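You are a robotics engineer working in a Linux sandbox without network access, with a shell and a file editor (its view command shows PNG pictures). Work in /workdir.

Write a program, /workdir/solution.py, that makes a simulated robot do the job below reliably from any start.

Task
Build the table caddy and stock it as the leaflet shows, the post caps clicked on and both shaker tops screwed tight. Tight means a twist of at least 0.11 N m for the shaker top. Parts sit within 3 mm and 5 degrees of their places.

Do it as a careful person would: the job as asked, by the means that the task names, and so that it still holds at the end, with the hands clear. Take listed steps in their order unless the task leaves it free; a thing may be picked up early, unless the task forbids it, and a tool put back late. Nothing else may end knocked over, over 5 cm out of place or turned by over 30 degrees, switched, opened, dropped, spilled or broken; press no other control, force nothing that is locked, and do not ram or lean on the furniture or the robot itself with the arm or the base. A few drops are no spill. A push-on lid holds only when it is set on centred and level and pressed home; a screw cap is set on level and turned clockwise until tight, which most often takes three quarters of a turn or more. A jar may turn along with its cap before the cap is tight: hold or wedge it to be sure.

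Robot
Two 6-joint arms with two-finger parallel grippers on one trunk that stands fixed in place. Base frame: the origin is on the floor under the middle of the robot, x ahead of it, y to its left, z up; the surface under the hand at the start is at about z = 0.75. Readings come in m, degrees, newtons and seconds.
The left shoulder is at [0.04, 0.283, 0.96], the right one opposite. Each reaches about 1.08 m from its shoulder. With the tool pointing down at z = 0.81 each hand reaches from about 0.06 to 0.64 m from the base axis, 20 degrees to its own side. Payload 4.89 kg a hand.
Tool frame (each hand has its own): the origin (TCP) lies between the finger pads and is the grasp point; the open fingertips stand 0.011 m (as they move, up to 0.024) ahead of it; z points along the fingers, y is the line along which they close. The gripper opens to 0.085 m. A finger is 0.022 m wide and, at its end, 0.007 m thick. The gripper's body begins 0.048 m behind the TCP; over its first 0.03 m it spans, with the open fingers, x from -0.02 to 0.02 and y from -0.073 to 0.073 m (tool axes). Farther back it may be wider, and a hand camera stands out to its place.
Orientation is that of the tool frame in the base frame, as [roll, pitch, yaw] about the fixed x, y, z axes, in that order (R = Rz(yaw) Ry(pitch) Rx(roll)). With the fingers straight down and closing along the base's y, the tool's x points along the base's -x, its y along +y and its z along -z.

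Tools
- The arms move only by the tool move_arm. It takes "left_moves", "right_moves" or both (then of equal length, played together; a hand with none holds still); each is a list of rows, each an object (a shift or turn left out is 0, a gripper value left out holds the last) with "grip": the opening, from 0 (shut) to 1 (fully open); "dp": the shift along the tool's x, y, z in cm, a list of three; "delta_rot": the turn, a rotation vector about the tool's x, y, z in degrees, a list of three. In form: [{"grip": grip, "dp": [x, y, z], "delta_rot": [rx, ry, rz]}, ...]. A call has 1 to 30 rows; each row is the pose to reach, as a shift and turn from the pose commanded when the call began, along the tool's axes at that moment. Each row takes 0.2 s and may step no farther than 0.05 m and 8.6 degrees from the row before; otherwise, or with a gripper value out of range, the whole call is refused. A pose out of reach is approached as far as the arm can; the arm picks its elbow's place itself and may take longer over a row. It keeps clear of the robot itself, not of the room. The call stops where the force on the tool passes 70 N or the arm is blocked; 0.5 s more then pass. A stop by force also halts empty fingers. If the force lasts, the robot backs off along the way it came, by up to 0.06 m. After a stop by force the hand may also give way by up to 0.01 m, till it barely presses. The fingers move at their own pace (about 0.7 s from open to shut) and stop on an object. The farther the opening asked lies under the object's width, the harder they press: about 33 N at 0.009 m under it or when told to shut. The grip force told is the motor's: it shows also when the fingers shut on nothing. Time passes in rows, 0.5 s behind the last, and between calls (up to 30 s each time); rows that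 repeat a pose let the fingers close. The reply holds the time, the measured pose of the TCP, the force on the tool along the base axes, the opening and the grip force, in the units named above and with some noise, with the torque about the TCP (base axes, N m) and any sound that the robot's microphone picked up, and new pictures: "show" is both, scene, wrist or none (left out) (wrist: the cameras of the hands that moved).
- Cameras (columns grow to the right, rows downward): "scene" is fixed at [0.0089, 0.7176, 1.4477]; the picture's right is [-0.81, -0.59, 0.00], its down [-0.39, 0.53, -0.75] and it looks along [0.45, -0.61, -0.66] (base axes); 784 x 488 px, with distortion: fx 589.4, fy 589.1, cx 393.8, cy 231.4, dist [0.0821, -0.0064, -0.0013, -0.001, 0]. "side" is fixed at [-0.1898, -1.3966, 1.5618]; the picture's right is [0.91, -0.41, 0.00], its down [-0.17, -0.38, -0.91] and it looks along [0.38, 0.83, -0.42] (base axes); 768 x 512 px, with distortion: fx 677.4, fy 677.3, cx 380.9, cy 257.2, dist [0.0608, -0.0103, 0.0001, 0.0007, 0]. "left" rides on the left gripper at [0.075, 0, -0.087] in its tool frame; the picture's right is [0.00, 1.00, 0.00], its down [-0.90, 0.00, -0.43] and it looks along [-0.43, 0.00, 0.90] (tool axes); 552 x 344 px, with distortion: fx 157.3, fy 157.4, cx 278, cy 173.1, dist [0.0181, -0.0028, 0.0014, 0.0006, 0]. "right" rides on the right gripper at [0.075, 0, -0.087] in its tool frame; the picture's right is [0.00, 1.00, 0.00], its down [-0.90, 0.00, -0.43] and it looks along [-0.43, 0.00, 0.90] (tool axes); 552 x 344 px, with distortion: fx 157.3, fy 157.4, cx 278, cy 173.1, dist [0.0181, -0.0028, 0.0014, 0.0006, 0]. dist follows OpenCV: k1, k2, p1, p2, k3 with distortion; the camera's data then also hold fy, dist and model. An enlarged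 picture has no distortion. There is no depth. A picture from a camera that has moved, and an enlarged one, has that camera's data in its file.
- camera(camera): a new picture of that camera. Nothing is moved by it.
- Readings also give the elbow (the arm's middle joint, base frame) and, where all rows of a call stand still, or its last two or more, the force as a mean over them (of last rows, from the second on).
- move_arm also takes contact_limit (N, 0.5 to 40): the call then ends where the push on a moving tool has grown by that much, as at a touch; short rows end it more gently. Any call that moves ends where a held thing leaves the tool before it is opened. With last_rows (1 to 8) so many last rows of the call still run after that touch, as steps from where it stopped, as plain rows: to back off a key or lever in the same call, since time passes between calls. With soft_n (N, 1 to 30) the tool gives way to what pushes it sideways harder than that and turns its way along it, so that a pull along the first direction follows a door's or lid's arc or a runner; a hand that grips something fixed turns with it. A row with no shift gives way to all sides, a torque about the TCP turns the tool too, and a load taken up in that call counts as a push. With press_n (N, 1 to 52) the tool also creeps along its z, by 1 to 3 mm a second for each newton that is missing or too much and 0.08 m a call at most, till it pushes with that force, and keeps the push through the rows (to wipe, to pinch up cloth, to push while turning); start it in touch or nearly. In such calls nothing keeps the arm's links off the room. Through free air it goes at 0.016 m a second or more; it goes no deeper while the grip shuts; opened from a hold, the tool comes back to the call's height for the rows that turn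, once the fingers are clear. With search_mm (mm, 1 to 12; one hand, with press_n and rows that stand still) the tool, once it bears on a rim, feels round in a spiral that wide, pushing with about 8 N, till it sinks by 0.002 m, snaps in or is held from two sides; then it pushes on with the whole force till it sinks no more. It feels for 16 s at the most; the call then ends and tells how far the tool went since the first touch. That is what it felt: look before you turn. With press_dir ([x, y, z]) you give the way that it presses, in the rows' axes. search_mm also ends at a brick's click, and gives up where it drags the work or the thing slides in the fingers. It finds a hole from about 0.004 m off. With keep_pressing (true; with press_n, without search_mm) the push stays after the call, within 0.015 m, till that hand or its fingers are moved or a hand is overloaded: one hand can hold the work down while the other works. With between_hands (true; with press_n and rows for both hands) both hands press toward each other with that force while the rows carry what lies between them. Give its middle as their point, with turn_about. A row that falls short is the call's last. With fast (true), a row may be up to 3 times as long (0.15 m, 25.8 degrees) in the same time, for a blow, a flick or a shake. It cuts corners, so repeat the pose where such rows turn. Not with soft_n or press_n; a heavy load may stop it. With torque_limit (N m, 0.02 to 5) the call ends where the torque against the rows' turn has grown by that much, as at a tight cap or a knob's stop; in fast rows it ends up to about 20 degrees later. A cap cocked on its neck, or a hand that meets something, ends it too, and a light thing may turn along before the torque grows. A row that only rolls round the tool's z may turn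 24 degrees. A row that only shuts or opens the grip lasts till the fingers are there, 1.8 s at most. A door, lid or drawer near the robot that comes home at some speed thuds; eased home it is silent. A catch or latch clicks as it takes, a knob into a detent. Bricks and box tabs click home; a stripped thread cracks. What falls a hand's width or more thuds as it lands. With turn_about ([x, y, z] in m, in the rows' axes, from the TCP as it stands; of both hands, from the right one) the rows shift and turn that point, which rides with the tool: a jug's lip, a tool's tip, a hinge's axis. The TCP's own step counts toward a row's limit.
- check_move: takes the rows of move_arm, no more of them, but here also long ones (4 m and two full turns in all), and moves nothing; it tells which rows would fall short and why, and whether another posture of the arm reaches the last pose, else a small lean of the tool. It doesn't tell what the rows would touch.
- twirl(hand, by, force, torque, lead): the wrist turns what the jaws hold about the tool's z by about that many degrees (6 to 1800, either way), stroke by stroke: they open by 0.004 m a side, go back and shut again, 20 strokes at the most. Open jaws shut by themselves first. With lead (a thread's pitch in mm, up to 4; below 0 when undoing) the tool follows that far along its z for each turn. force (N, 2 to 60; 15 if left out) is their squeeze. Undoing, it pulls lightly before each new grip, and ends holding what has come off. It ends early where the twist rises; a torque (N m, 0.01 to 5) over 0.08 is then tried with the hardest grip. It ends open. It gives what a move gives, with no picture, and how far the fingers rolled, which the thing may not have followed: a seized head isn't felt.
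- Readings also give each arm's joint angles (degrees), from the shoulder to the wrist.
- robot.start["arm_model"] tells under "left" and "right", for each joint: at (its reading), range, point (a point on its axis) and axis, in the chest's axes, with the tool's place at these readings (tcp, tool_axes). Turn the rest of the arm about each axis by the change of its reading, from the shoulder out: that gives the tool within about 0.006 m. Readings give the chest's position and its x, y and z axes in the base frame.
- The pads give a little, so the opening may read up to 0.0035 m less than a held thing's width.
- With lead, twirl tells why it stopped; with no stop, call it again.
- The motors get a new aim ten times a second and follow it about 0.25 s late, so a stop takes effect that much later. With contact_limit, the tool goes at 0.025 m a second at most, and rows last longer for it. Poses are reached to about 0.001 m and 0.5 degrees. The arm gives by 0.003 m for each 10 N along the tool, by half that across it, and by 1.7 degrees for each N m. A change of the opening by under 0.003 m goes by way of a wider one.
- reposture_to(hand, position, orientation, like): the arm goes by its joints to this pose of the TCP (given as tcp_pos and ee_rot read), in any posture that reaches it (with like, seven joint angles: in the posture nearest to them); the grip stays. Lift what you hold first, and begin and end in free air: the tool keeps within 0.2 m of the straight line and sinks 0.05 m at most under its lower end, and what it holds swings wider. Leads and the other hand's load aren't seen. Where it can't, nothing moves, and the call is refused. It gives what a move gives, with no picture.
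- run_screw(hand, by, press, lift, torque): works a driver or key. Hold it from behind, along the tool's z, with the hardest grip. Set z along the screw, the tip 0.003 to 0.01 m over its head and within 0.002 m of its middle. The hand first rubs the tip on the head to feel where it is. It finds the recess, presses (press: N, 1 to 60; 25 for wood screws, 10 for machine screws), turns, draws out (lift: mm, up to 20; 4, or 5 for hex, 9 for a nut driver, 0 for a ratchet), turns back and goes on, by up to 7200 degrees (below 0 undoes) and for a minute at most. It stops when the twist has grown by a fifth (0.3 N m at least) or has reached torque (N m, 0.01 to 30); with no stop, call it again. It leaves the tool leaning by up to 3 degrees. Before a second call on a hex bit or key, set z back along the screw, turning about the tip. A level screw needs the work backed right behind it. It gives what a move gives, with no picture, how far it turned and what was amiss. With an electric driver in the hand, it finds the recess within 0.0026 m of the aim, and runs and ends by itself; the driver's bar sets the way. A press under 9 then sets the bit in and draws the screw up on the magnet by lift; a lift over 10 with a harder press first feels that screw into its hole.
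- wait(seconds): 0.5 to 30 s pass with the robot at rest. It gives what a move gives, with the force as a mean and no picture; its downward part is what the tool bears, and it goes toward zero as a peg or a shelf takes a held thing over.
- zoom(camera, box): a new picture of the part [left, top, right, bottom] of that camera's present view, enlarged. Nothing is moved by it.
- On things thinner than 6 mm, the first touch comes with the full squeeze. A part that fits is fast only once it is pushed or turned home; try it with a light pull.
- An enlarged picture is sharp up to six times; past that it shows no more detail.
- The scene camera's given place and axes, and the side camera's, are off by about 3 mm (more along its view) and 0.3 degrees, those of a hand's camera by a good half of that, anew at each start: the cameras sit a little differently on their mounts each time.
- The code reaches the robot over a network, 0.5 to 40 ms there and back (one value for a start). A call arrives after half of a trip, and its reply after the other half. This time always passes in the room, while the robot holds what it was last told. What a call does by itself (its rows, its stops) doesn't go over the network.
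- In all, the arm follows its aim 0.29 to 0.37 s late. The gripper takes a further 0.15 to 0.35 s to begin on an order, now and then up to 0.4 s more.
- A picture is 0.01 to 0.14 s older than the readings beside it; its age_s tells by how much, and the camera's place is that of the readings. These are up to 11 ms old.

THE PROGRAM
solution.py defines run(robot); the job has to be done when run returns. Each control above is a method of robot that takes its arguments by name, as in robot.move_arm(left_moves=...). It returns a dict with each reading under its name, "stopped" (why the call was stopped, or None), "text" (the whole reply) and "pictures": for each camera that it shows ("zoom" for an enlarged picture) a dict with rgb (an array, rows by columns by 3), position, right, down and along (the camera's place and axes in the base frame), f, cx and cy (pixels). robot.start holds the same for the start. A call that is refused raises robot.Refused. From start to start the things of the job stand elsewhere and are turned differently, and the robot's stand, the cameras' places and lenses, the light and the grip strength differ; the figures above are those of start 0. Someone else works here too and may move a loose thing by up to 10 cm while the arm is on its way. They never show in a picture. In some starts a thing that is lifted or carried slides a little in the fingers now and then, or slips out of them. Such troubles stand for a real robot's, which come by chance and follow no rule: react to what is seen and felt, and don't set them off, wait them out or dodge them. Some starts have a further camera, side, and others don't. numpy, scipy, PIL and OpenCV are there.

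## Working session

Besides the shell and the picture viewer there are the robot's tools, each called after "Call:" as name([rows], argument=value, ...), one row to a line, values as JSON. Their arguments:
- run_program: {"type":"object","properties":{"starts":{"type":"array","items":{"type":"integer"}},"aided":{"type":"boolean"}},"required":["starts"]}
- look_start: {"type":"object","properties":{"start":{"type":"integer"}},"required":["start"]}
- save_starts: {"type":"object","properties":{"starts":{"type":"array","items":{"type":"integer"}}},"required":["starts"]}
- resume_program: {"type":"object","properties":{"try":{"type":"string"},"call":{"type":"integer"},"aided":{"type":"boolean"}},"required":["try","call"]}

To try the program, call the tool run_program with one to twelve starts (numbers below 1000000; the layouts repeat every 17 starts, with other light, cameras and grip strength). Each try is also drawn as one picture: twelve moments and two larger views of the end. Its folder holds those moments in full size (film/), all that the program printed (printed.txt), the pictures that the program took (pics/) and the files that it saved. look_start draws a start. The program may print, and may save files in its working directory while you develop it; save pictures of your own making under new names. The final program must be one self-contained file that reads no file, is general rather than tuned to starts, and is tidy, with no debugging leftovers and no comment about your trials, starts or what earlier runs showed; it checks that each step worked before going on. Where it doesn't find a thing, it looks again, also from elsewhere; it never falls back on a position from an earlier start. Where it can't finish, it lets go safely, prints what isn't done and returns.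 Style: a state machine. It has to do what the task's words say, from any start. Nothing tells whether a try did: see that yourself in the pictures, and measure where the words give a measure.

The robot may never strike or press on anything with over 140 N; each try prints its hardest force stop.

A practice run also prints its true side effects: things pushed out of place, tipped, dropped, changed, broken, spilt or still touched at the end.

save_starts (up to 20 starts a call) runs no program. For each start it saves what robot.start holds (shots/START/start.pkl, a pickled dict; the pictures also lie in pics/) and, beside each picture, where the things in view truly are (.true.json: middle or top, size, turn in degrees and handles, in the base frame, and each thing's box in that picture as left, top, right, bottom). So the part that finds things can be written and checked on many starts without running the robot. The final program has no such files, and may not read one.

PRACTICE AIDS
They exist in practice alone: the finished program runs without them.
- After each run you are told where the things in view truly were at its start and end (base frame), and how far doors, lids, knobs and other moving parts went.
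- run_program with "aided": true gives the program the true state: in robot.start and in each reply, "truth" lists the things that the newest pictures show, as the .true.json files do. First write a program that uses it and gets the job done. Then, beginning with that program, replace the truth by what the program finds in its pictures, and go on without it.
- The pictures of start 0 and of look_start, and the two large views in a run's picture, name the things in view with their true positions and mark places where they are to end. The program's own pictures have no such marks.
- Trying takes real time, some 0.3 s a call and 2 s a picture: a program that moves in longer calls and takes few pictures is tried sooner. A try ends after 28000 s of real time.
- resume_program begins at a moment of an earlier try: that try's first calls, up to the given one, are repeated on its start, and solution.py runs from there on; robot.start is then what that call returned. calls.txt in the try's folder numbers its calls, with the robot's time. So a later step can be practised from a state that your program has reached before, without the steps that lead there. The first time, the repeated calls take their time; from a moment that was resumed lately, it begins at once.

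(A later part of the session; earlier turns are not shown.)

```bash
cd /workdir; cat dev/src/10_geom.py dev/src/20_shape.py dev/src/30_parts.py
```

```text
"""Build the table caddy and stock it as its leaflet shows.

The program is a state machine (class Job).  It finds every part by fitting a
model of it to pictures from the hand cameras, plans grasps and paths against a
model of the table, and checks each step by sight and touch before it goes on.
Lengths are in metres, except in the drawings of the shapes, which are in mm.
"""
import collections
import functools
import itertools
import math

import cv2
import numpy as np
from scipy import ndimage
from scipy.spatial import ConvexHull
from scipy.spatial.transform import Rotation

MM = 1e-3
X, Y, Z = np.eye(3)
TABLE = 0.75


class Trouble(Exception):
    """A step did not go as planned; the state machine decides what follows."""


# ------------------------------------------------------------------ geometry

def unit(v):
    v = np.asarray(v, float)
    return v / (np.linalg.norm(v, axis=-1, keepdims=True) + 1e-12)


def norm(v):
    return np.linalg.norm(v, axis=-1)


def pose(R=np.eye(3), p=(0, 0, 0)):
    """The 4 x 4 pose (or stack of poses) with axes R and origin p."""
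    R, p = np.asarray(R, float), np.asarray(p, float)
    T = np.zeros(np.broadcast_shapes(R.shape[:-2], p.shape[:-1]) + (4, 4))
    T[..., :3, :3], T[..., :3, 3], T[..., 3, 3] = R, p, 1
    return T


def shift(x=0.0, y=0.0, z=0.0):
    return pose(p=(x, y, z))


def rotation(rotvec):
    return Rotation.from_rotvec(rotvec).as_matrix()


def spin(axis, degrees):
    """A turn (or stack of turns) about an axis through the origin."""
    return pose(rotation(np.radians(degrees)[..., None] * np.asarray(axis, float)))


def inv(T):
    R = np.swapaxes(T[..., :3, :3], -1, -2)
    return pose(R, -(R @ T[..., :3, 3:])[..., 0])


def apply(T, points):
    """Points (N x 3) carried by a pose, or by each of a stack of poses."""
    return np.asarray(points) @ np.swapaxes(T[..., :3, :3], -1, -2) + T[..., None, :3, 3]


def at(T, point):
    return T[..., :3, :3] @ np.asarray(point, float) + T[..., :3, 3]


def moved(T, by):
    """The pose shifted along the axes that it is given in."""
    return pose(T[..., :3, :3], T[..., :3, 3] + by)


def turned(T, rotvec, about):
    """The pose turned (radians) about a point."""
    R = rotation(rotvec)
    return pose(R @ T[..., :3, :3], (R @ (T[..., :3, 3] - about)[..., None])[..., 0] + about)


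def turn_between(A, B):
    """The rotation vector (radians) that takes the axes of A to those of B."""
    return Rotation.from_matrix(B[..., :3, :3] @ np.swapaxes(A[..., :3, :3], -1, -2)).as_rotvec()


def angle_between(A, B):
    return np.degrees(norm(turn_between(A, B)))


def blend(A, B, share):
    share = np.asarray(share, float)[..., None]
    return pose(rotation(share * turn_between(A, B)) @ A[:3, :3], A[:3, 3] + share * (B[:3, 3] - A[:3, 3]))


def swing(a, b):
    """The shortest rotation vector that takes direction a to direction b."""
    axis = np.cross(a, b)
    return unit(axis) * np.arctan2(norm(axis), np.sum(a * b, -1))[..., None]


def tilt(T):
    return np.degrees(np.arccos(np.clip(T[..., 2, 2], -1, 1)))


def heading(T):
    return math.degrees(math.atan2(T[1, 0], T[0, 0]))


def frame(y, z, origin):
    y, z = unit(y), unit(z)
    return pose(np.stack([np.cross(y, z), y, z], -1), origin)


DOWN = pose(np.diag([-1.0, 1.0, -1.0]))


# -------------------------------------------------------------------- shapes

class Shape:
    """A rigid body: solids for hiding and collision, edge samples for fitting.

    An edge sample is a point on the core line of a rounded edge, with the
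    edge's direction, the normals of its two faces and its radius."""

    def __init__(self, spacing=4.0):
        self.spacing, self.solids, self._samples = spacing, [], []

    def edge(self, start, end, a, b, radius=0.3):
        start, end, a, b = (np.array(v, float) for v in (start, end, a, b))
        count = max(2, int(norm(end - start) / self.spacing))
        for share in np.arange(1, count + 1) / (count + 1):
            core = start + share * (end - start) - radius * (a + b) / (1 + a @ b)
            self._samples.append([*core * MM, *unit(end - start), *a, *b, radius * MM])

    def rim(self, centre, r, a, b, radius=0.3, arc=(0, 360)):
        """A circular edge; a and b are the normals of its faces as (outward, upward)."""
        count = max(2, int(math.radians(arc[1] - arc[0]) * r / self.spacing))
        for R in spin(Z, arc[0] + (np.arange(count) + 0.5) / count * (arc[1] - arc[0]))[:, :3, :3]:
            na, nb = R @ unit([a[0], 0, a[1]]), R @ unit([b[0], 0, b[1]])
            core = np.array(centre) + r * R[:, 0] - radius * (na + nb) / (1 + na @ nb)
            self._samples.append([*core * MM, *R[:, 1], *na, *nb, radius * MM])

    def solid(self, low, high, corner=0.0):
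        """A box whose upright edges are rounded by corner."""
        low, high = np.minimum(low, high) * MM, np.maximum(low, high) * MM
        self.solids.append(((low + high) / 2, (high - low) / 2, corner * MM))

    def block(self, low, high, corner=0.3, radius=0.3, ends=(-1, 1)):
        """A solid with its edges: the upright ones, and the rims at the given ends."""
        self.solid(low, high, corner if corner > 1 else 0)
        low, high = np.minimum(low, high).astype(float), np.maximum(low, high).astype(float)
        middle, half = (low + high) / 2, (high - low) / 2
        for k, (a, b) in enumerate([(X, Y), (Y, -X), (-X, -Y), (-Y, X)]):
            upright = middle + (a + b) * half
            self.edge(upright - half * Z, upright + half * Z, a, b, corner)
            for end in ends:
                side, reach = middle + (a + end * Z) * half, b * (half - corner)
                if norm(reach) > 0.5:
                    self.edge(side - reach, side + reach, a, end * Z, radius)
                if corner > 1:
                    self.rim(upright - corner * (a + b) + end * half * Z, corner, (1, 0), (0, end),
                             radius, (90 * k, 90 * k + 90))

    def cylinder(self, r, bottom, top, radius=0.3, ends=(-1, 1), x=0.0, y=0.0):
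        self.block((x - r, y - r, bottom), (x + r, y + r, top), r, radius, ends)

    def plate(self, outline, thickness, radius=0.4):
        """The edges of a board with this anticlockwise outline in x and z."""
        points = np.array([(x, 0, z) for x, z in outline], float)
        normals = np.cross(Y, unit(np.roll(points, -1, 0) - points))
        for k, start in enumerate(points):
            for side in (-Y, Y):
                self.edge(start + side * thickness / 2, points[(k + 1) % len(points)] + side * thickness / 2,
                          normals[k], side, radius)
            if np.cross(normals[k - 1], normals[k])[1] < -0.9:
                self.edge(start - Y * thickness / 2, start + Y * thickness / 2, normals[k - 1], normals[k], radius)

    def add(self, other, offset):
        offset = np.array(offset) * MM
        self._samples += [[*(sample[:3] + offset), *sample[3:]] for sample in other._samples]
        self.solids += [(centre + offset, half, corner) for centre, half, corner in other.solids]

    def finish(self):
        samples = np.array(self._samples)
        self.core, self.along, self.a, self.b = (samples[:, k:k + 3] for k in (0, 3, 6, 9))
        self.radius, self.outward = samples[:, 12], unit(self.a + self.b)
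        self.skin = self.core + self.radius[:, None] * self.outward
        self.low = np.min([centre - half for centre, half, _ in self.solids], 0)
        self.high = np.max([centre + half for centre, half, _ in self.solids], 0)
        self.middle, self.reach = (self.low + self.high) / 2, norm(self.high - self.low) / 2
        self.hull = self.skin[ConvexHull(self.skin).vertices]
        self.probes = np.vstack([self._frame_of(*solid) for solid in self.solids]).astype(np.float32)
        return self

    def _frame_of(self, centre, half, corner):
        """Points along the twelve edges of a solid."""
        lines = [np.linspace(-h, h, 2 + int(2 * h / MM / max(4, self.spacing))) for h in half]
        points = np.vstack([np.stack(np.meshgrid(*(line if j == k else line[[0, -1]] for j, line in enumerate(lines))), -1).reshape(-1, 3)
                            for k in range(3)])
        inner = np.clip(points[:, :2], corner - half[:2], half[:2] - corner)
        points[:, :2] = inner + corner * unit(points[:, :2] - inner)
        return centre + points

    def distance(self, points):
        """The signed distance of points (in the shape's frame) from its solids."""
        best = np.full(points.shape[:-1], np.inf, np.float32)
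        for centre, half, corner in self.solids:
            x, y, z = (np.abs(points[..., k] - np.float32(centre[k])) - np.float32(half[k] - corner * (k < 2))
                       for k in range(3))
            side = np.hypot(np.maximum(x, 0), np.maximum(y, 0)) + np.minimum(np.maximum(x, y), 0) - np.float32(corner)
            best = np.minimum(best, np.hypot(np.maximum(side, 0), np.maximum(z, 0)) + np.minimum(np.maximum(side, z), 0))
        return best

    def nearest(self, points, limit):
        """For each set of points, its least distance from the solids, up to a limit."""
        near = np.all((points > self.low - limit) & (points < self.high + limit), -1)
        distances = np.full(near.shape, limit, np.float32)
        distances[near] = self.distance(points[near])
        return np.minimum(distances.min(-1), limit)

    def gap(self, other, poses, limit):
        """The gap to another shape at each of its poses in this one's frame, up to a limit."""
        gaps, back = np.full(len(poses), limit), inv(poses)
        near = (self.distance(at(poses, other.middle)) < other.reach + limit) & (other.distance(at(back, self.middle)) < self.reach + limit)
        if near.any():
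            gaps[near] = np.minimum(self.nearest(apply(poses[near].astype(np.float32), other.probes), limit),
                                    other.nearest(apply(back[near].astype(np.float32), self.probes), limit))
        return gaps

    def hides(self, eye, points):
        """Which of the points the solids hide from the eye."""
        hidden = np.zeros(len(points), bool)
        ray = eye - points
        ray = np.where(np.abs(ray) < 1e-9, 1e-9, ray)
        for centre, half, corner in self.solids:
            start, half = points - centre, half - 0.2 * MM
            first, second = (-half - start) / ray, (half - start) / ray
            enter, leave = np.minimum(first, second).max(1), np.maximum(first, second).min(1)
            if corner:
                r = math.hypot(half[0] - corner, half[1] - corner) + corner - 0.3 * MM
                a, b = np.sum(ray[:, :2] ** 2, 1), np.sum(start[:, :2] * ray[:, :2], 1)
                root = np.sqrt(np.maximum(b * b - a * (np.sum(start[:, :2] ** 2, 1) - r * r), 0))
                enter, leave = np.maximum(enter, (-b - root) / a), np.minimum(leave, (-b + root) / a)
            hidden |= np.maximum(enter, 0) < np.minimum(leave, 1)
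        return hidden

    def contour(self, eye):
        """Edge points as the eye sees them, their normals, which show, and which are outline."""
        sight = eye - self.core
        front_a, front_b = (np.sum(n * sight, 1) > self.radius for n in (self.a, self.b))
        grazing = unit(np.cross(self.along, sight))
        grazing *= np.sign(np.sum(grazing * self.outward, 1))[:, None]
        outline = front_a != front_b
        normals = np.where(outline[:, None], grazing, self.outward)
        points = self.core + self.radius[:, None] * normals
        return points, normals, outline | (front_a & front_b & (self.radius < 2.5 * MM)), outline



# ------------------------------------------------------------ the kit's parts

POST = (114, 54.5)
FLOOR, WALL, STUD = 18, 73, 81
SHOULDER, NECK = 64.3, 78
CORNERS = list(itertools.product((-1, 1), repeat=2))


def base_shape():
    shape = Shape()
    shape.block((-125, -65.8, 0), (125, 65.8, FLOOR), corner=1, radius=1, ends=(1,))
    for a, b in CORNERS:
        for u0, v0, u1, v1 in [(-4.25, -4.25, 9, 9), (-9, 3, -4.25, 9), (3, -9, 9, -4.25), (-9, -9, -3, -3)]:
            shape.block((a * (POST[0] + u0), b * (POST[1] + v0), FLOOR), (a * (POST[0] + u1), b * (POST[1] + v1), WALL), ends=(1,))
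        shape.cylinder(3.45, WALL, STUD, radius=1.9, ends=(1,), x=a * POST[0], y=b * POST[1])
    return shape.finish()


def board_shape(right_half):
    """A board from the right half of its outline, which runs from the foot to the top."""
    shape = Shape()
    shape.plate(right_half + [(-x, z) for x, z in reversed(right_half)], 5)
    shape.solid((-max(right_half)[0], -2.5, 0), (max(right_half)[0], 2.5, 55))
    return shape


def handle_shape():
    shape = board_shape([(111, 0), (111, 27.5), (117, 27.5), (117, 0), (127, 0), (127, 55), (61.5, 55), (61.5, 27.5),
                         (55.5, 27.5), (55.5, 55), (47.5, 55), (47.5, 135), (32.5, 150)])
    shape.plate([(-35, 112), (-35, 136), (35, 136), (35, 112)], 5)
    shape.solid((-47.5, -2.5, 55), (47.5, 2.5, 139))
    shape.solid((-39, -2.5, 139), (39, 2.5, 150))
    return shape.finish()


def pot_shape(neck, top, bore=None):
    shape = Shape(3)
    shape.block((-20.4, -20.4, 0), (20.4, 20.4, SHOULDER), corner=5.8, radius=0.7)
    if top > NECK:
        shape.rim((0, 0, SHOULDER), bore, (-1, 0), (0, 1))
        shape.solid((-neck, -neck, SHOULDER), (neck, neck, top), neck)
    else:
        shape.cylinder(neck, SHOULDER, top, radius=0.4 if bore else 1.4, ends=(1,))
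        if bore:
            shape.rim((0, 0, top), bore, (-1, 0), (0, 1))
    return shape.finish()


def lid_shape(r, side, crown, top, bore, crease):
    """A cylinder, bored from below, that tapers to a flat crown."""
    shape, slope = Shape(2), (top - side, r - crown)
    shape.cylinder(r, 0, side, ends=(-1,))
    shape.rim((0, 0, 0), bore, (-1, 0), (0, -1))
    shape.rim((0, 0, side), r, (1, 0), slope)
    shape.rim((0, 0, top), crown, slope, (0, 1), radius=crease)
    shape.solid((-crown, -crown, side), (crown, crown, top), crown)
    return shape.finish()


def box_shape(length, width, height, radius=0.5, spacing=5):
    shape = Shape(spacing)
    shape.block((-length / 2, -width / 2, 0), (length / 2, width / 2, height), corner=radius, radius=radius)
    return shape.finish()


def rack_shape(boards):
    """The rack with its cheeks; with boards, as it looks when full."""
    shape = Shape(6)
    shape.block((-129.5, -108.5, 0), (129.5, 108.5, 8), ends=(1,))
    for kind, x, y in RACK:
        if boards:
            shape.add(kind.shape, (x, y, 8))
        else:
            for side in (-1, 1):
                shape.solid((x - 34, y + side * 3.5, 8), (x + 34, y + side * 10, 21))
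    return shape.finish()


class Kind:
    """A kind of thing: its shape, its colour, and the size of the blob that it makes from above.

    A colour is given by the middle and width of log(red / green) and log(blue / green), and by bounds
    on the log brightness, all taken relative to the room."""

    def __init__(self, name, shape, colour, blob, tint=0.5, flips=()):
        self.name, self.shape, self.colour, self.blob, self.tint = name, shape, colour, blob * MM, tint
        self.flips = np.array([turned(np.eye(4), np.radians(flip), shape.middle) for flip in [0 * Z, *flips]])
        inside = np.random.default_rng(0).uniform(shape.low, shape.high, (20000, 3))
        self.inside = inside[shape.distance(inside) < -1.5 * MM][:40]
        self.sparse, gaps = [], np.ones(len(shape.skin))
        while len(self.sparse) < 110:
            self.sparse.append(gaps.argmax())
            gaps = np.minimum(gaps, norm(shape.skin - shape.skin[gaps.argmax()]))

    def righted(self, T):
        """Of the poses that look the same as T, the most upright."""
        return T @ self.flips[np.argmin(tilt(T @ self.flips).round())]


WALNUT, OAK = (0.25, 0.08, -0.14, 0.1, -9, 9), (0.21, 0.08, -0.34, 0.1, -9, 9)
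SLATE = (-0.1, 0.05, 0.12, 0.06, -9, 9)
BASE = Kind("base", base_shape(), WALNUT, 60)
MAT = Kind("mat", box_shape(258, 258, 8, spacing=8), SLATE, 90)
LONG = Kind("long board", board_shape([(109.5, 0), (109.5, 55)]).finish(), OAK, 30, flips=[180 * Y])
END = Kind("end board", board_shape([(50, 0), (50, 55), (3, 55), (3, 27.5)]).finish(), OAK, 25)
HANDLE = Kind("handle", handle_shape(), OAK, 40)
DIVIDER = Kind("divider", board_shape([(3, 27.5), (3, 0), (51.5, 0), (51.5, 55)]).finish(), WALNUT, 25)
CAP = Kind("post cap", lid_shape(12, 10.8, 8.3, 14.5, 3.7, 2.6), (0.2, 0.12, -0.9, 0.3, -9, 9), 8)
TOP = Kind("shaker top", lid_shape(17.5, 13.2, 14.55, 16.3, 14, 0.3), (-0.02, 0.06, 0.06, 0.08, 0.15, 9), 10)
SALT = Kind("salt pot", pot_shape(13.1, NECK, 10.8), (0, 0.05, 0.03, 0.06, 0.2, 9), 15)
PEPPER = Kind("pepper pot", pot_shape(13.1, NECK, 10.8), (0, 0.12, 0.05, 0.12, -9, -0.1), 15, tint=0.2)
CHILLI = Kind("chilli pot", pot_shape(16.7, 76.7), (0.72, 0.3, -0.02, 0.14, -9, 9), 15)
PICKS = Kind("toothpick pot", pot_shape(13, 80, 15), (-0.4, 0.15, 0.33, 0.13, -9, 9), 15)
WAD = Kind("napkin wad", box_shape(104, 38, 104), (0.04, 0.04, -0.05, 0.05, 0.1, 9), 22, flips=[90 * Y, 180 * Y, 270 * Y])
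CARTON = Kind("sugar carton", box_shape(101.8, 38.9, 67.5), (-0.49, 0.13, -0.35, 0.13, -9, 9), 22, flips=[180 * Y])
RACK = [(DIVIDER, -68, -86), (DIVIDER, 68, -86), (END, -68, -43), (END, 68, -43), (LONG, 0, 0), (LONG, 0, 43), (HANDLE, 0, 86)]
EMPTY_RACK = Kind("rack", rack_shape(False), SLATE, 70)
FULL_RACK = Kind("rack", rack_shape(True), (0.22, 0.08, -0.3, 0.14, -9, 9), 70)
FULL_RACK.inside = np.vstack([kind.inside[:8] + np.array([x, y, 8]) * MM for kind, x, y in RACK])
FLAT, POTS, LIDS = (BASE, MAT, EMPTY_RACK, FULL_RACK), (SALT, PEPPER, CHILLI, PICKS), (CAP, TOP)
BOARDS, PACKS = (LONG, END, HANDLE, DIVIDER), (WAD, CARTON)


def seat(x, y, z=FLOOR, yaw=0):
    return shift(x * MM, y * MM, z * MM) @ spin(Z, yaw)


# The leaflet's steps; each lists its parts with their seats in the frame of the base.
STEPS = [
    [(LONG, seat(0, b * POST[1])) for b in (1, -1)],
    [(END, seat(a * POST[0], 0, yaw=90)) for a in (1, -1)],
    [(HANDLE, seat(0, 0))],
    [(DIVIDER, seat(a * 58.5, 0, yaw=90)) for a in (1, -1)],
    [(CAP, seat(a * POST[0], b * POST[1], WALL)) for a, b in CORNERS],
    [(kind, seat(a * 84.4, b * 25.6)) for kind, (a, b) in zip((SALT, CHILLI, PEPPER, PICKS), CORNERS)],
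    [(TOP, seat(a * 84.4, -25.6, FLOOR + SHOULDER)) for a in (-1, 1)],
    [(CARTON, seat(0, -27.25)), (WAD, seat(0, 27.25))]]
```

```bash
cd /workdir; cat dev/src/40_sight.py dev/src/45_find.py
```

```text
# ---------------------------------------------------------------------- sight

CAMERA = frame(unit([-0.9026, 0, -0.4305]), unit([-0.4305, 0, 0.9026]), (0.075, 0, -0.087))
FRAME, FOCAL = np.array([552, 344]), 157.3


class Camera:
    """What is known of a hand camera's errors: how it sits, the bias of its given place, its colour cast."""

    def __init__(self):
        self.mount, self.bias, self.count, self.cast = np.zeros(6), np.zeros(6), 0, np.zeros(2)

    def compare(self, given, tcp):
        nominal = tcp @ CAMERA
        self.count += 1
        self.bias += (np.r_[(nominal - given)[:3, 3], turn_between(given, nominal)] - self.bias) / self.count

    def correct(self, given):
        steady = pose(cv2.Rodrigues(self.bias[3:])[0] @ given[:3, :3], given[:3, 3] + self.bias[:3])
        return steady @ pose(cv2.Rodrigues(self.mount[3:])[0], self.mount[:3])


class View:
    """An enlarged picture from a hand camera, and the things that stood in its way."""

    def __init__(self, picture, camera, tcp, screens=()):
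        self.rgb, self.camera, self.screens = picture["rgb"], camera, list(screens)
        self.given = frame(picture["down"], picture["along"], picture["position"])
        camera.compare(self.given, tcp)
        self.focal, self.centre = picture["f"], np.array([picture["cx"], picture["cy"]])
        self.size = np.array(self.rgb.shape[1::-1])
        self.tone = cv2.GaussianBlur(np.sqrt(self.rgb.astype(np.float32) + 8), (0, 0), 0.8)
        self.shrink = min(1.0, (self.given[2, 3] - TABLE) / self.focal / (1.3 * MM))
        self._maps = {}

    @property
    def pose(self):
        return self.camera.correct(self.given)

    @property
    def eye(self):
        return self.pose[:3, 3]

    def project(self, points):
        T = self.pose
        local = (points - T[:3, 3]) @ T[:3, :3]
        return self.focal * local[..., :2] / np.maximum(local[..., 2:], 0.005) + self.centre

    def within(self, pixels, border=2):
        return np.all((pixels > border) & (pixels < self.size - 1 - border), -1)

    def hues(self):
        """The picture, shrunk, as log(red / green), log(blue / green) and log brightness."""
        small = cv2.resize(self.rgb, None, fx=self.shrink, fy=self.shrink, interpolation=cv2.INTER_AREA)
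        red, green, blue = np.log(small.astype(np.float32) + 4).transpose(2, 0, 1)
        return np.dstack([red - green, blue - green, green - np.median(green)])

    def grain(self):
        """The shrunk picture's edges, as strength times the cosine and sine of twice their direction."""
        small = cv2.resize(np.sqrt(self.rgb.astype(np.float32) + 8), None, fx=self.shrink, fy=self.shrink, interpolation=cv2.INTER_AREA)
        dx, dy = (cv2.Sobel(small, -1, *order) / 8 for order in ((1, 0), (0, 1)))
        doubled = np.dstack([np.sum(dx * dx - dy * dy, 2), np.sum(2 * dx * dy, 2)])
        return cv2.GaussianBlur(doubled / (norm(doubled)[..., None] + 0.45 ** 2), (0, 0), 0.7)

    def likeness(self, colour):
        if colour not in self._maps:
            red, red_width, blue, blue_width, darkest, lightest = colour
            off = (self.hues[..., :2] - self.camera.cast - (red, blue)) / (red_width, blue_width)
            bounds = np.clip(0.5 + 2.5 * np.minimum(self.hues[..., 2] - darkest, lightest - self.hues[..., 2]), 0, 1)
            self._maps[colour] = cv2.GaussianBlur((bounds / (1 + (np.sum(off ** 2, 2) / 2) ** 2)).astype(np.float32), (0, 0), 0.7)
        return self._maps[colour]

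    def sample(self, image, pixels):
        """Values of a shrunk picture at pixels of the full one; 0 outside it."""
        return cv2.remap(image, ((pixels + 0.5) * self.shrink - 0.5).astype(np.float32), None, cv2.INTER_LINEAR)

    def resemblance(self, kind, poses):
        """For each pose, sums and their counts: of matching edges, of the colour within, of the colour around."""
        shape, index, count = kind.shape, kind.sparse, len(kind.sparse)
        local = (inv(self.pose) @ poses).astype(np.float32)
        points = apply(local, np.vstack([shape.skin[index], kind.inside, shape.middle]).astype(np.float32))
        rays = points[..., :2] / np.maximum(points[..., 2:], 0.005)
        pixels = np.float32(self.focal) * rays + self.centre.astype(np.float32)
        seen, eye = self.within(pixels), inv(local)[:, :3, 3]
        front_a, front_b = (eye @ n[index].T > np.sum(n * shape.core, 1)[index] for n in (shape.a, shape.b))
        outline = seen[:, :count] & (front_a != front_b)
        shown = outline | (seen[:, :count] & front_a & (shape.radius[index] < 2.5 * MM))
        along = shape.along[index].astype(np.float32) @ np.swapaxes(local[:, :3, :3], 1, 2)
        u, v = (along[..., k] - rays[:, :count, k] * along[..., 2] for k in (0, 1))
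        grain = self.sample(self.grain, pixels[:, :count])
        agree = (grain[..., 0] * (v * v - u * u) - grain[..., 1] * 2 * u * v) / (u * u + v * v + 1e-9)
        outward = np.stack([v, -u], -1) / (np.hypot(u, v)[..., None] + 1e-9)
        outward *= np.sign(np.sum(outward * (pixels[:, :count] - pixels[:, -1:]), -1))[..., None]
        lopsided = norm(np.sum((agree * outline)[..., None] * outward, 1))
        likeness = self.likeness(kind.colour)
        around = self.sample(likeness, pixels[:, :count] + outward * np.float32(3 / self.shrink))
        return np.array([np.sum(agree * shown, 1) - 0.6 * lopsided, shown.sum(1),
                         self.sample(likeness, pixels[:, count:]).sum(1), seen[:, count:].sum(1),
                         np.sum(around * outline, 1), outline.sum(1)])

    def screened(self, points, others=()):
        """Which of the points lie behind the hands or behind one of the others (shape, pose)."""
        hidden, eye, middle = np.zeros(len(points), bool), self.eye, points.mean(0)
        way, spread = unit(middle - eye), norm(points - middle).max()
        for shape, T in [*self.screens, *others]:
            offset = at(T, shape.middle) - eye
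            if norm(offset - way * np.clip(offset @ way, 0, norm(middle - eye))) < shape.reach + spread:
                back = inv(T)
                hidden |= shape.hides(at(back, eye), apply(back, points))
        return hidden

    def edges(self, shape, T, reach, others=()):
        """For each contour point in sight: the picture's edges within reach pixels across it."""
        eye = at(inv(T), self.eye)
        points, normals, shown, outline = shape.contour(eye)
        index = np.flatnonzero(shown & self.within(self.project(apply(T, points))))
        probes = points[index] + 0.4 * MM * normals[index]
        if len(index):
            index = index[~(shape.hides(eye, probes) | self.screened(apply(T, probes), others))]
        if len(index) < 4:
            return None
        points = apply(T, points[index])
        pixels = self.project(points)
        along = unit(self.project(points + MM * shape.along[index] @ T[:3, :3].T) - pixels)
        across = np.stack([-along[:, 1], along[:, 0]], 1)
        line = pixels[:, None] + np.arange(-reach - 2, reach + 3)[:, None] * across[:, None]
        tone = sum(cv2.remap(self.tone, (line + k * along[:, None]).astype(np.float32), None, cv2.INTER_LINEAR,
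                             borderMode=cv2.BORDER_REPLICATE) for k in (-1.5, 0, 1.5))
        slope = norm(tone[:, 2:] - tone[:, :-2]) / 6
        before, here, after = slope[:, :-2], slope[:, 1:-1], slope[:, 2:]
        offsets = np.arange(-reach, reach + 1) + np.clip(
            0.5 * (before - after) / np.minimum(before - 2 * here + after, -1e-6), -0.5, 0.5)
        strengths = ((here > before) & (here >= after)) * here ** 2 / (here ** 2 + 0.25 ** 2)
        return Edges(index, points, across, offsets, strengths, outline[index])

    def gradients(self, edges, middle):
        """How the edges move across themselves with a shift and turn of the thing, and of the mount."""
        T = self.pose
        local = (edges.points - T[:3, 3]) @ T[:3, :3]
        pull = np.column_stack([edges.across, -np.sum(edges.across * local[:, :2], 1) / local[:, 2]]) * self.focal / local[:, 2:]
        world = pull @ T[:3, :3].T
        return np.hstack([world, np.cross(edges.points - middle, world)]), -np.hstack([pull, np.cross(local, pull)])


Edges = collections.namedtuple("Edges", "index points across offsets strengths outline")
Fit = collections.namedtuple("Fit", "pose support count doubt")
MOUNT_PLAY = np.array([0.002] * 3 + [0.003] * 3)


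def freedom(shifts, degrees, T=np.eye(4)):
    """The motions that a fit may make: likely shifts (mm) and turns along the axes of T."""
    return np.kron(np.eye(2), T[:3, :3]) * np.concatenate([np.ones(3) * shifts * MM, np.radians(np.ones(3) * degrees)])


def fit(shape, T, views, free, others=(), reaches=(10, 6, 3), cameras=()):
    """Refine a pose till the shape's contour lies on the pictures' edges; the given cameras are refined with it."""
    state = np.concatenate([np.zeros(6), *(camera.mount / MOUNT_PLAY for camera in cameras)])
    for reach in reaches:
        middle, rows, found = at(T, shape.middle), [], []
        for view in views:
            edges = view.edges(shape, T, reach, others)
            if edges:
                of_thing, of_mount = view.gradients(edges, middle)
                rows.append(np.hstack([of_thing @ free, *(of_mount * MOUNT_PLAY * (c is view.camera) for c in cameras)]))
                found.append(edges)
        if not found:
            return Fit(T, 0.0, 0, np.full(6, np.inf))
        J, offsets, strengths = np.vstack(rows), np.vstack([e.offsets for e in found]), np.vstack([e.strengths for e in found])
        step = np.zeros(len(state))
        for blur in np.geomspace(reach / 2, max(0.7, reach / 5), 8):
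            votes = strengths * np.exp(-0.5 * ((offsets - (J @ step)[:, None]) / blur) ** 2)
            total = votes.sum(1)
            weights = total / (total + 0.2) / blur ** 2
            normal = J.T @ (J * weights[:, None]) + np.eye(len(state))
            step = np.linalg.solve(normal, J.T @ (weights * (votes * offsets).sum(1) / (total + 1e-9)) - state)
        state += step
        motion = free @ step[:6]
        T = moved(turned(T, motion[3:], middle), motion[:3])
        for k, camera in enumerate(cameras, 1):
            camera.mount = state[6 * k:6 * k + 6] * MOUNT_PLAY
    doubt = np.sqrt(np.diag(free @ np.linalg.inv(normal)[:6, :6] @ free.T))
    return Fit(T, float(np.minimum(total, 1).mean()), len(total), doubt)


# ------------------------------------------------------------ finding a thing

RANDOM = np.random.default_rng(0)
QUARTER_TURNS = pose(Rotation.create_group("O").as_matrix())
CELL = 0.004
GRID = np.stack(np.meshgrid(np.arange(0.16, 1.0, CELL), np.arange(-0.72, 0.76, CELL), [TABLE], indexing="ij"), -1)[:, :, 0]


def cells(points):
    """The cells of GRID under the points."""
    index = np.round((points[..., :2] - GRID[0, 0, :2]) / CELL).astype(int)
    return np.clip(index[..., 0], 0, GRID.shape[0] - 1), np.clip(index[..., 1], 0, GRID.shape[1] - 1)


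def relief(sweeps):
    """Heights above the table (NaN where unseen), from stereo between successive views of sweeps along y."""
    layer, pixel, votes = 0.008, 1.7 * MM, np.zeros((*GRID.shape[:2], 36), np.float32)
    matcher = cv2.StereoSGBM_create(-4, 64, 5, P1=400, P2=3000, disp12MaxDiff=1, uniquenessRatio=12,
                                    speckleWindowSize=60, speckleRange=1, mode=cv2.STEREO_SGBM_MODE_HH)
    for sweep in sweeps:
        for pair in itertools.pairwise(sorted(sweep, key=lambda view: view.eye[1])):
            first, second = pair
            plane = np.stack(np.meshgrid(np.arange(0.1, 1.05, pixel), first.eye[1] + np.arange(-0.32, 0.32, pixel),
                                         [TABLE], indexing="ij"), -1)[:, :, 0]
            pixels = [view.project(plane).astype(np.float32) for view in pair]
            flats = [cv2.remap(view.tone, uv, None, cv2.INTER_LINEAR) for view, uv in zip(pair, pixels)]
            both = first.within(pixels[0]) & second.within(pixels[1])
            parallax = matcher.compute(*(cv2.convertScaleAbs(f, alpha=110 / np.median(f[both])) for f in flats)) / 16 * pixel
            keep = first.within(pixels[0], 6) & (parallax > -3 * pixel)
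            keep &= second.within(second.project(plane - parallax[..., None] * Y), 6)
            rise = parallax[keep] / (parallax[keep] + second.eye[1] - first.eye[1])
            points = plane[keep] + rise[:, None] * (first.eye - plane[keep])
            hits = np.zeros(votes.shape, np.uint8)
            hits[(*cells(points), np.clip(np.round((points[:, 2] - TABLE) / layer).astype(int), 0, 35))] = 1
            votes += ndimage.maximum_filter(hits, (1, 1, 3))
    solid = ndimage.uniform_filter(votes, (3, 3, 1)) > 1.7
    return np.where(solid.any(2), np.maximum(34 - np.argmax(solid[..., ::-1], 2), 0) * layer, np.nan)


def blobs(kind, views, heights=None):
    """Spots on the table, likeliest first, where the views agree on a blob of the kind's colour (and height)."""
    middle = min(kind.shape.middle[2] + 4 * MM, 0.04)
    share, seen = 0, 0
    for view in views:
        pixels = view.project(GRID + middle * Z)
        share, seen = share + view.sample(view.likeness(kind.colour), pixels), seen + view.within(pixels)
    share = share / np.maximum(seen, 1)
    if heights is not None and kind in POTS:
        share += 0.6 * ((heights > 0.03) & (heights < 0.1))
    size = kind.blob / CELL
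    blob = ndimage.gaussian_filter(share, 0.7 * size) - 0.8 * ndimage.gaussian_filter(share, 2.2 * size)
    peaks = (blob == ndimage.maximum_filter(blob, int(1 + 2 * size))) & (blob > 0.03) & (GRID[..., 1] < 0.62) & (GRID[..., 0] < 0.8)
    return (GRID[peaks] + middle * Z)[np.argsort(-blob[peaks])]


def facing(views, point, count=4):
    """Up to count views, spread over those that show the point."""
    shown = sorted((view for view in views if view.within(view.project(point), 15)), key=lambda view: view.eye[1])
    return [shown[k] for k in np.unique(np.linspace(0, len(shown) - 1, count).round().astype(int))] if shown else []


def resemblance(kind, poses, views):
    """A score for each pose, near 1 for the true one.  A thing is likelier to stand than to lean or lie."""
    edges, shown, within, inside, around, outline = sum(view.resemblance(kind, poses) for view in views)
    contrast = within / np.maximum(inside, 40) - around / np.maximum(outline, 20)
    return edges / np.maximum(shown, 60) + kind.tint * contrast - 0.04 * np.minimum(tilt(poses) / 15, 1)


def stands_out(kind, T, heights):
    """From 0 to 1: how well the relief rises with the thing and falls off around it."""
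    within, middle = apply(T, kind.inside), at(T, kind.shape.middle)
    around = middle + (kind.shape.reach + 0.008) * apply(spin(Z, np.arange(0, 360, 15)), X[None])[:, 0]
    return np.mean(heights[cells(within)] > within[:, 2] - TABLE - 0.007) * np.mean(~(heights[cells(around)] > middle[2] - TABLE + 0.012))


def grounded(shape, poses, highest=0.02):
    """The poses, raised or lowered till the thing's lowest point is on the table, or at most so high above it."""
    foot = apply(poses, shape.hull)[..., 2].min(-1) - TABLE
    return moved(poses, (np.clip(foot, 0, highest) - foot)[..., None] * Z)


def jostled(shape, poses, free):
    motion = RANDOM.standard_normal((len(poses), 6)) @ free.T
    return moved(turned(poses, motion[:, 3:], at(poses, shape.middle)), motion[:, :3])


def breed(kind, poses, views, free, resting=True):
    """Breed the likeliest of the poses for some rounds, with ever smaller changes.  Gives the best score and pose."""
    for size in 0.62 ** np.arange(6):
        scores = resemblance(kind, poses, views)
        best = poses[np.argsort(-scores)[:int(5 + 35 * size)]]
        young = jostled(kind.shape, np.repeat(best, 400 // len(best), 0), free * size)
        if resting:
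            rolled = best[0] @ shift(*kind.shape.middle) @ QUARTER_TURNS @ shift(*-kind.shape.middle)
            young = grounded(kind.shape, np.concatenate([young, rolled]))
        poses = np.concatenate([best, young])
    return scores.max(), kind.righted(best[0])


def search(kind, spot, views, enough=9.0):
    """The best score and pose of a thing that stands, leans or lies near a spot."""
    count, results = 6000 if kind in FLAT else 1200, []
    rests = [np.eye(4), spin(X, RANDOM.uniform(10, 50, count)) @ spin(Z, 90 * RANDOM.integers(0, 4, count)),
             RANDOM.choice(QUARTER_TURNS[tilt(QUARTER_TURNS) > 45], count)]
    for rest in rests[:1] if kind in FLAT else rests:
        poses = spin(Z, RANDOM.uniform(0, 360, count)) @ rest @ shift(*-kind.shape.middle)
        poses = grounded(kind.shape, moved(poses, spot + RANDOM.normal(0, 0.3 * kind.blob + MM, (count, 3))), 0)
        if kind in FLAT:
            results.append(breed(kind, poses, views, freedom((10, 10, 0), (0, 0, 6))))
        else:
            results.append(breed(kind, moved(poses, Z * 8 * MM * RANDOM.integers(0, 2, (count, 1))), views, freedom(3, 7)))
        if results[-1][0] > enough:
            break
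    return max(results, key=lambda result: result[0])


def best_fit(shape, starts, views, free, others, reaches=(10, 6, 4, 3)):
    """The best of the fits from several starts; the first start has a small lead."""
    rough = [fit(shape, T, views, free, others, reaches[:-1]) for T in starts]
    best = max(range(len(rough)), key=lambda k: rough[k].support + 0.02 * (k == 0))
    return fit(shape, rough[best].pose, views, free, others, reaches[-1:] * 2)


def level(shape, T):
    """The pose with its most nearly level face made level, resting on the nearest of the usual supports."""
    up = T[:3, np.argmax(np.abs(T[2, :3]))]
    T = turned(T, swing(up * np.sign(up[2]), Z), at(T, shape.middle))
    rises = TABLE + np.array([0, MAT.shape.high[2], FLOOR * MM]) - apply(T, shape.hull)[:, 2].min()
    return moved(T, Z * rises[np.argmin(np.abs(rises))])


def identify(kind, guess, views, others):
    """The best fit of a loose thing near a guessed pose, from close views."""
    shape, reaches = kind.shape, (10, 6, 4, 3, 2)
    if kind in BOARDS and tilt(guess) < 4:
        standing = fit(shape, guess, views, freedom((2, 1, 0.3), (2, 0.02, 0.7), guess), others, reaches)
        if standing.support > 0.6:
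            return standing
    found = search(kind, at(guess, shape.middle), views, 0.9)[1]
    starts = [found, level(shape, found), guess]
    if kind in (*LIDS, END, DIVIDER):
        starts += [moved(turned(found, math.pi * found[:3, 1], at(found, shape.middle)), Z * rise * MM) for rise in (-3, 0, 3)]
    fits = [fit(shape, T, views, freedom(3, 3), others, reaches) for T in starts]
    best = max(fits, key=lambda result: result.support - 0.03 * (tilt(kind.righted(result.pose)) > 60))
    resting = level(shape, best.pose)
    if norm(apply(resting, shape.hull) - apply(best.pose, shape.hull)).max() < 4 * MM:
        resting = fit(shape, resting, views, freedom((2, 2, 0.2), (0.1, 0.1, 3)), others, reaches[1:])
        best = resting if resting.support > best.support - 0.05 else best
    return best._replace(pose=kind.righted(best.pose))


def detect(kind, views, heights, taken, tries):
    """Likely poses of things of a kind, with their scores, best first, away from the (shape, pose) pairs that are taken."""
    def vacant(point):
        return kind in FLAT or all(shape.distance(at(inv(T), point)[None])[0] > 3 * MM for shape, T in taken)

    found = []
    for spot in [spot for spot in blobs(kind, views, heights) if vacant(spot) and facing(views, spot)][:tries]:
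        near = facing(views, spot)
        score, T = search(kind, spot, near, 0.9)
        if kind is FULL_RACK:
            slots = [T @ spin(Z, turn) @ shift(y=slot * 43 * MM) for turn in (0, 180) for slot in (-2, -1, 0, 1, 2)]
            score, T = max((breed(kind, S[None], near, freedom((6, 6, 0), (0, 0, 3))) for S in slots), key=lambda result: result[0])
        if kind in (*POTS, *LIDS, CARTON):
            score += 0.3 * (stands_out(kind, T, heights) - 0.7)
        found.append((score, T))
    kept = []
    for score, T in sorted(found, key=lambda entry: -entry[0]):
        middle = at(T, kind.shape.middle)
        if score > 0.3 and vacant(middle) and all(norm((middle - at(S, kind.shape.middle))[:2]) > 0.02 for _, S in kept):
            kept.append((score, T))
    return kept
```

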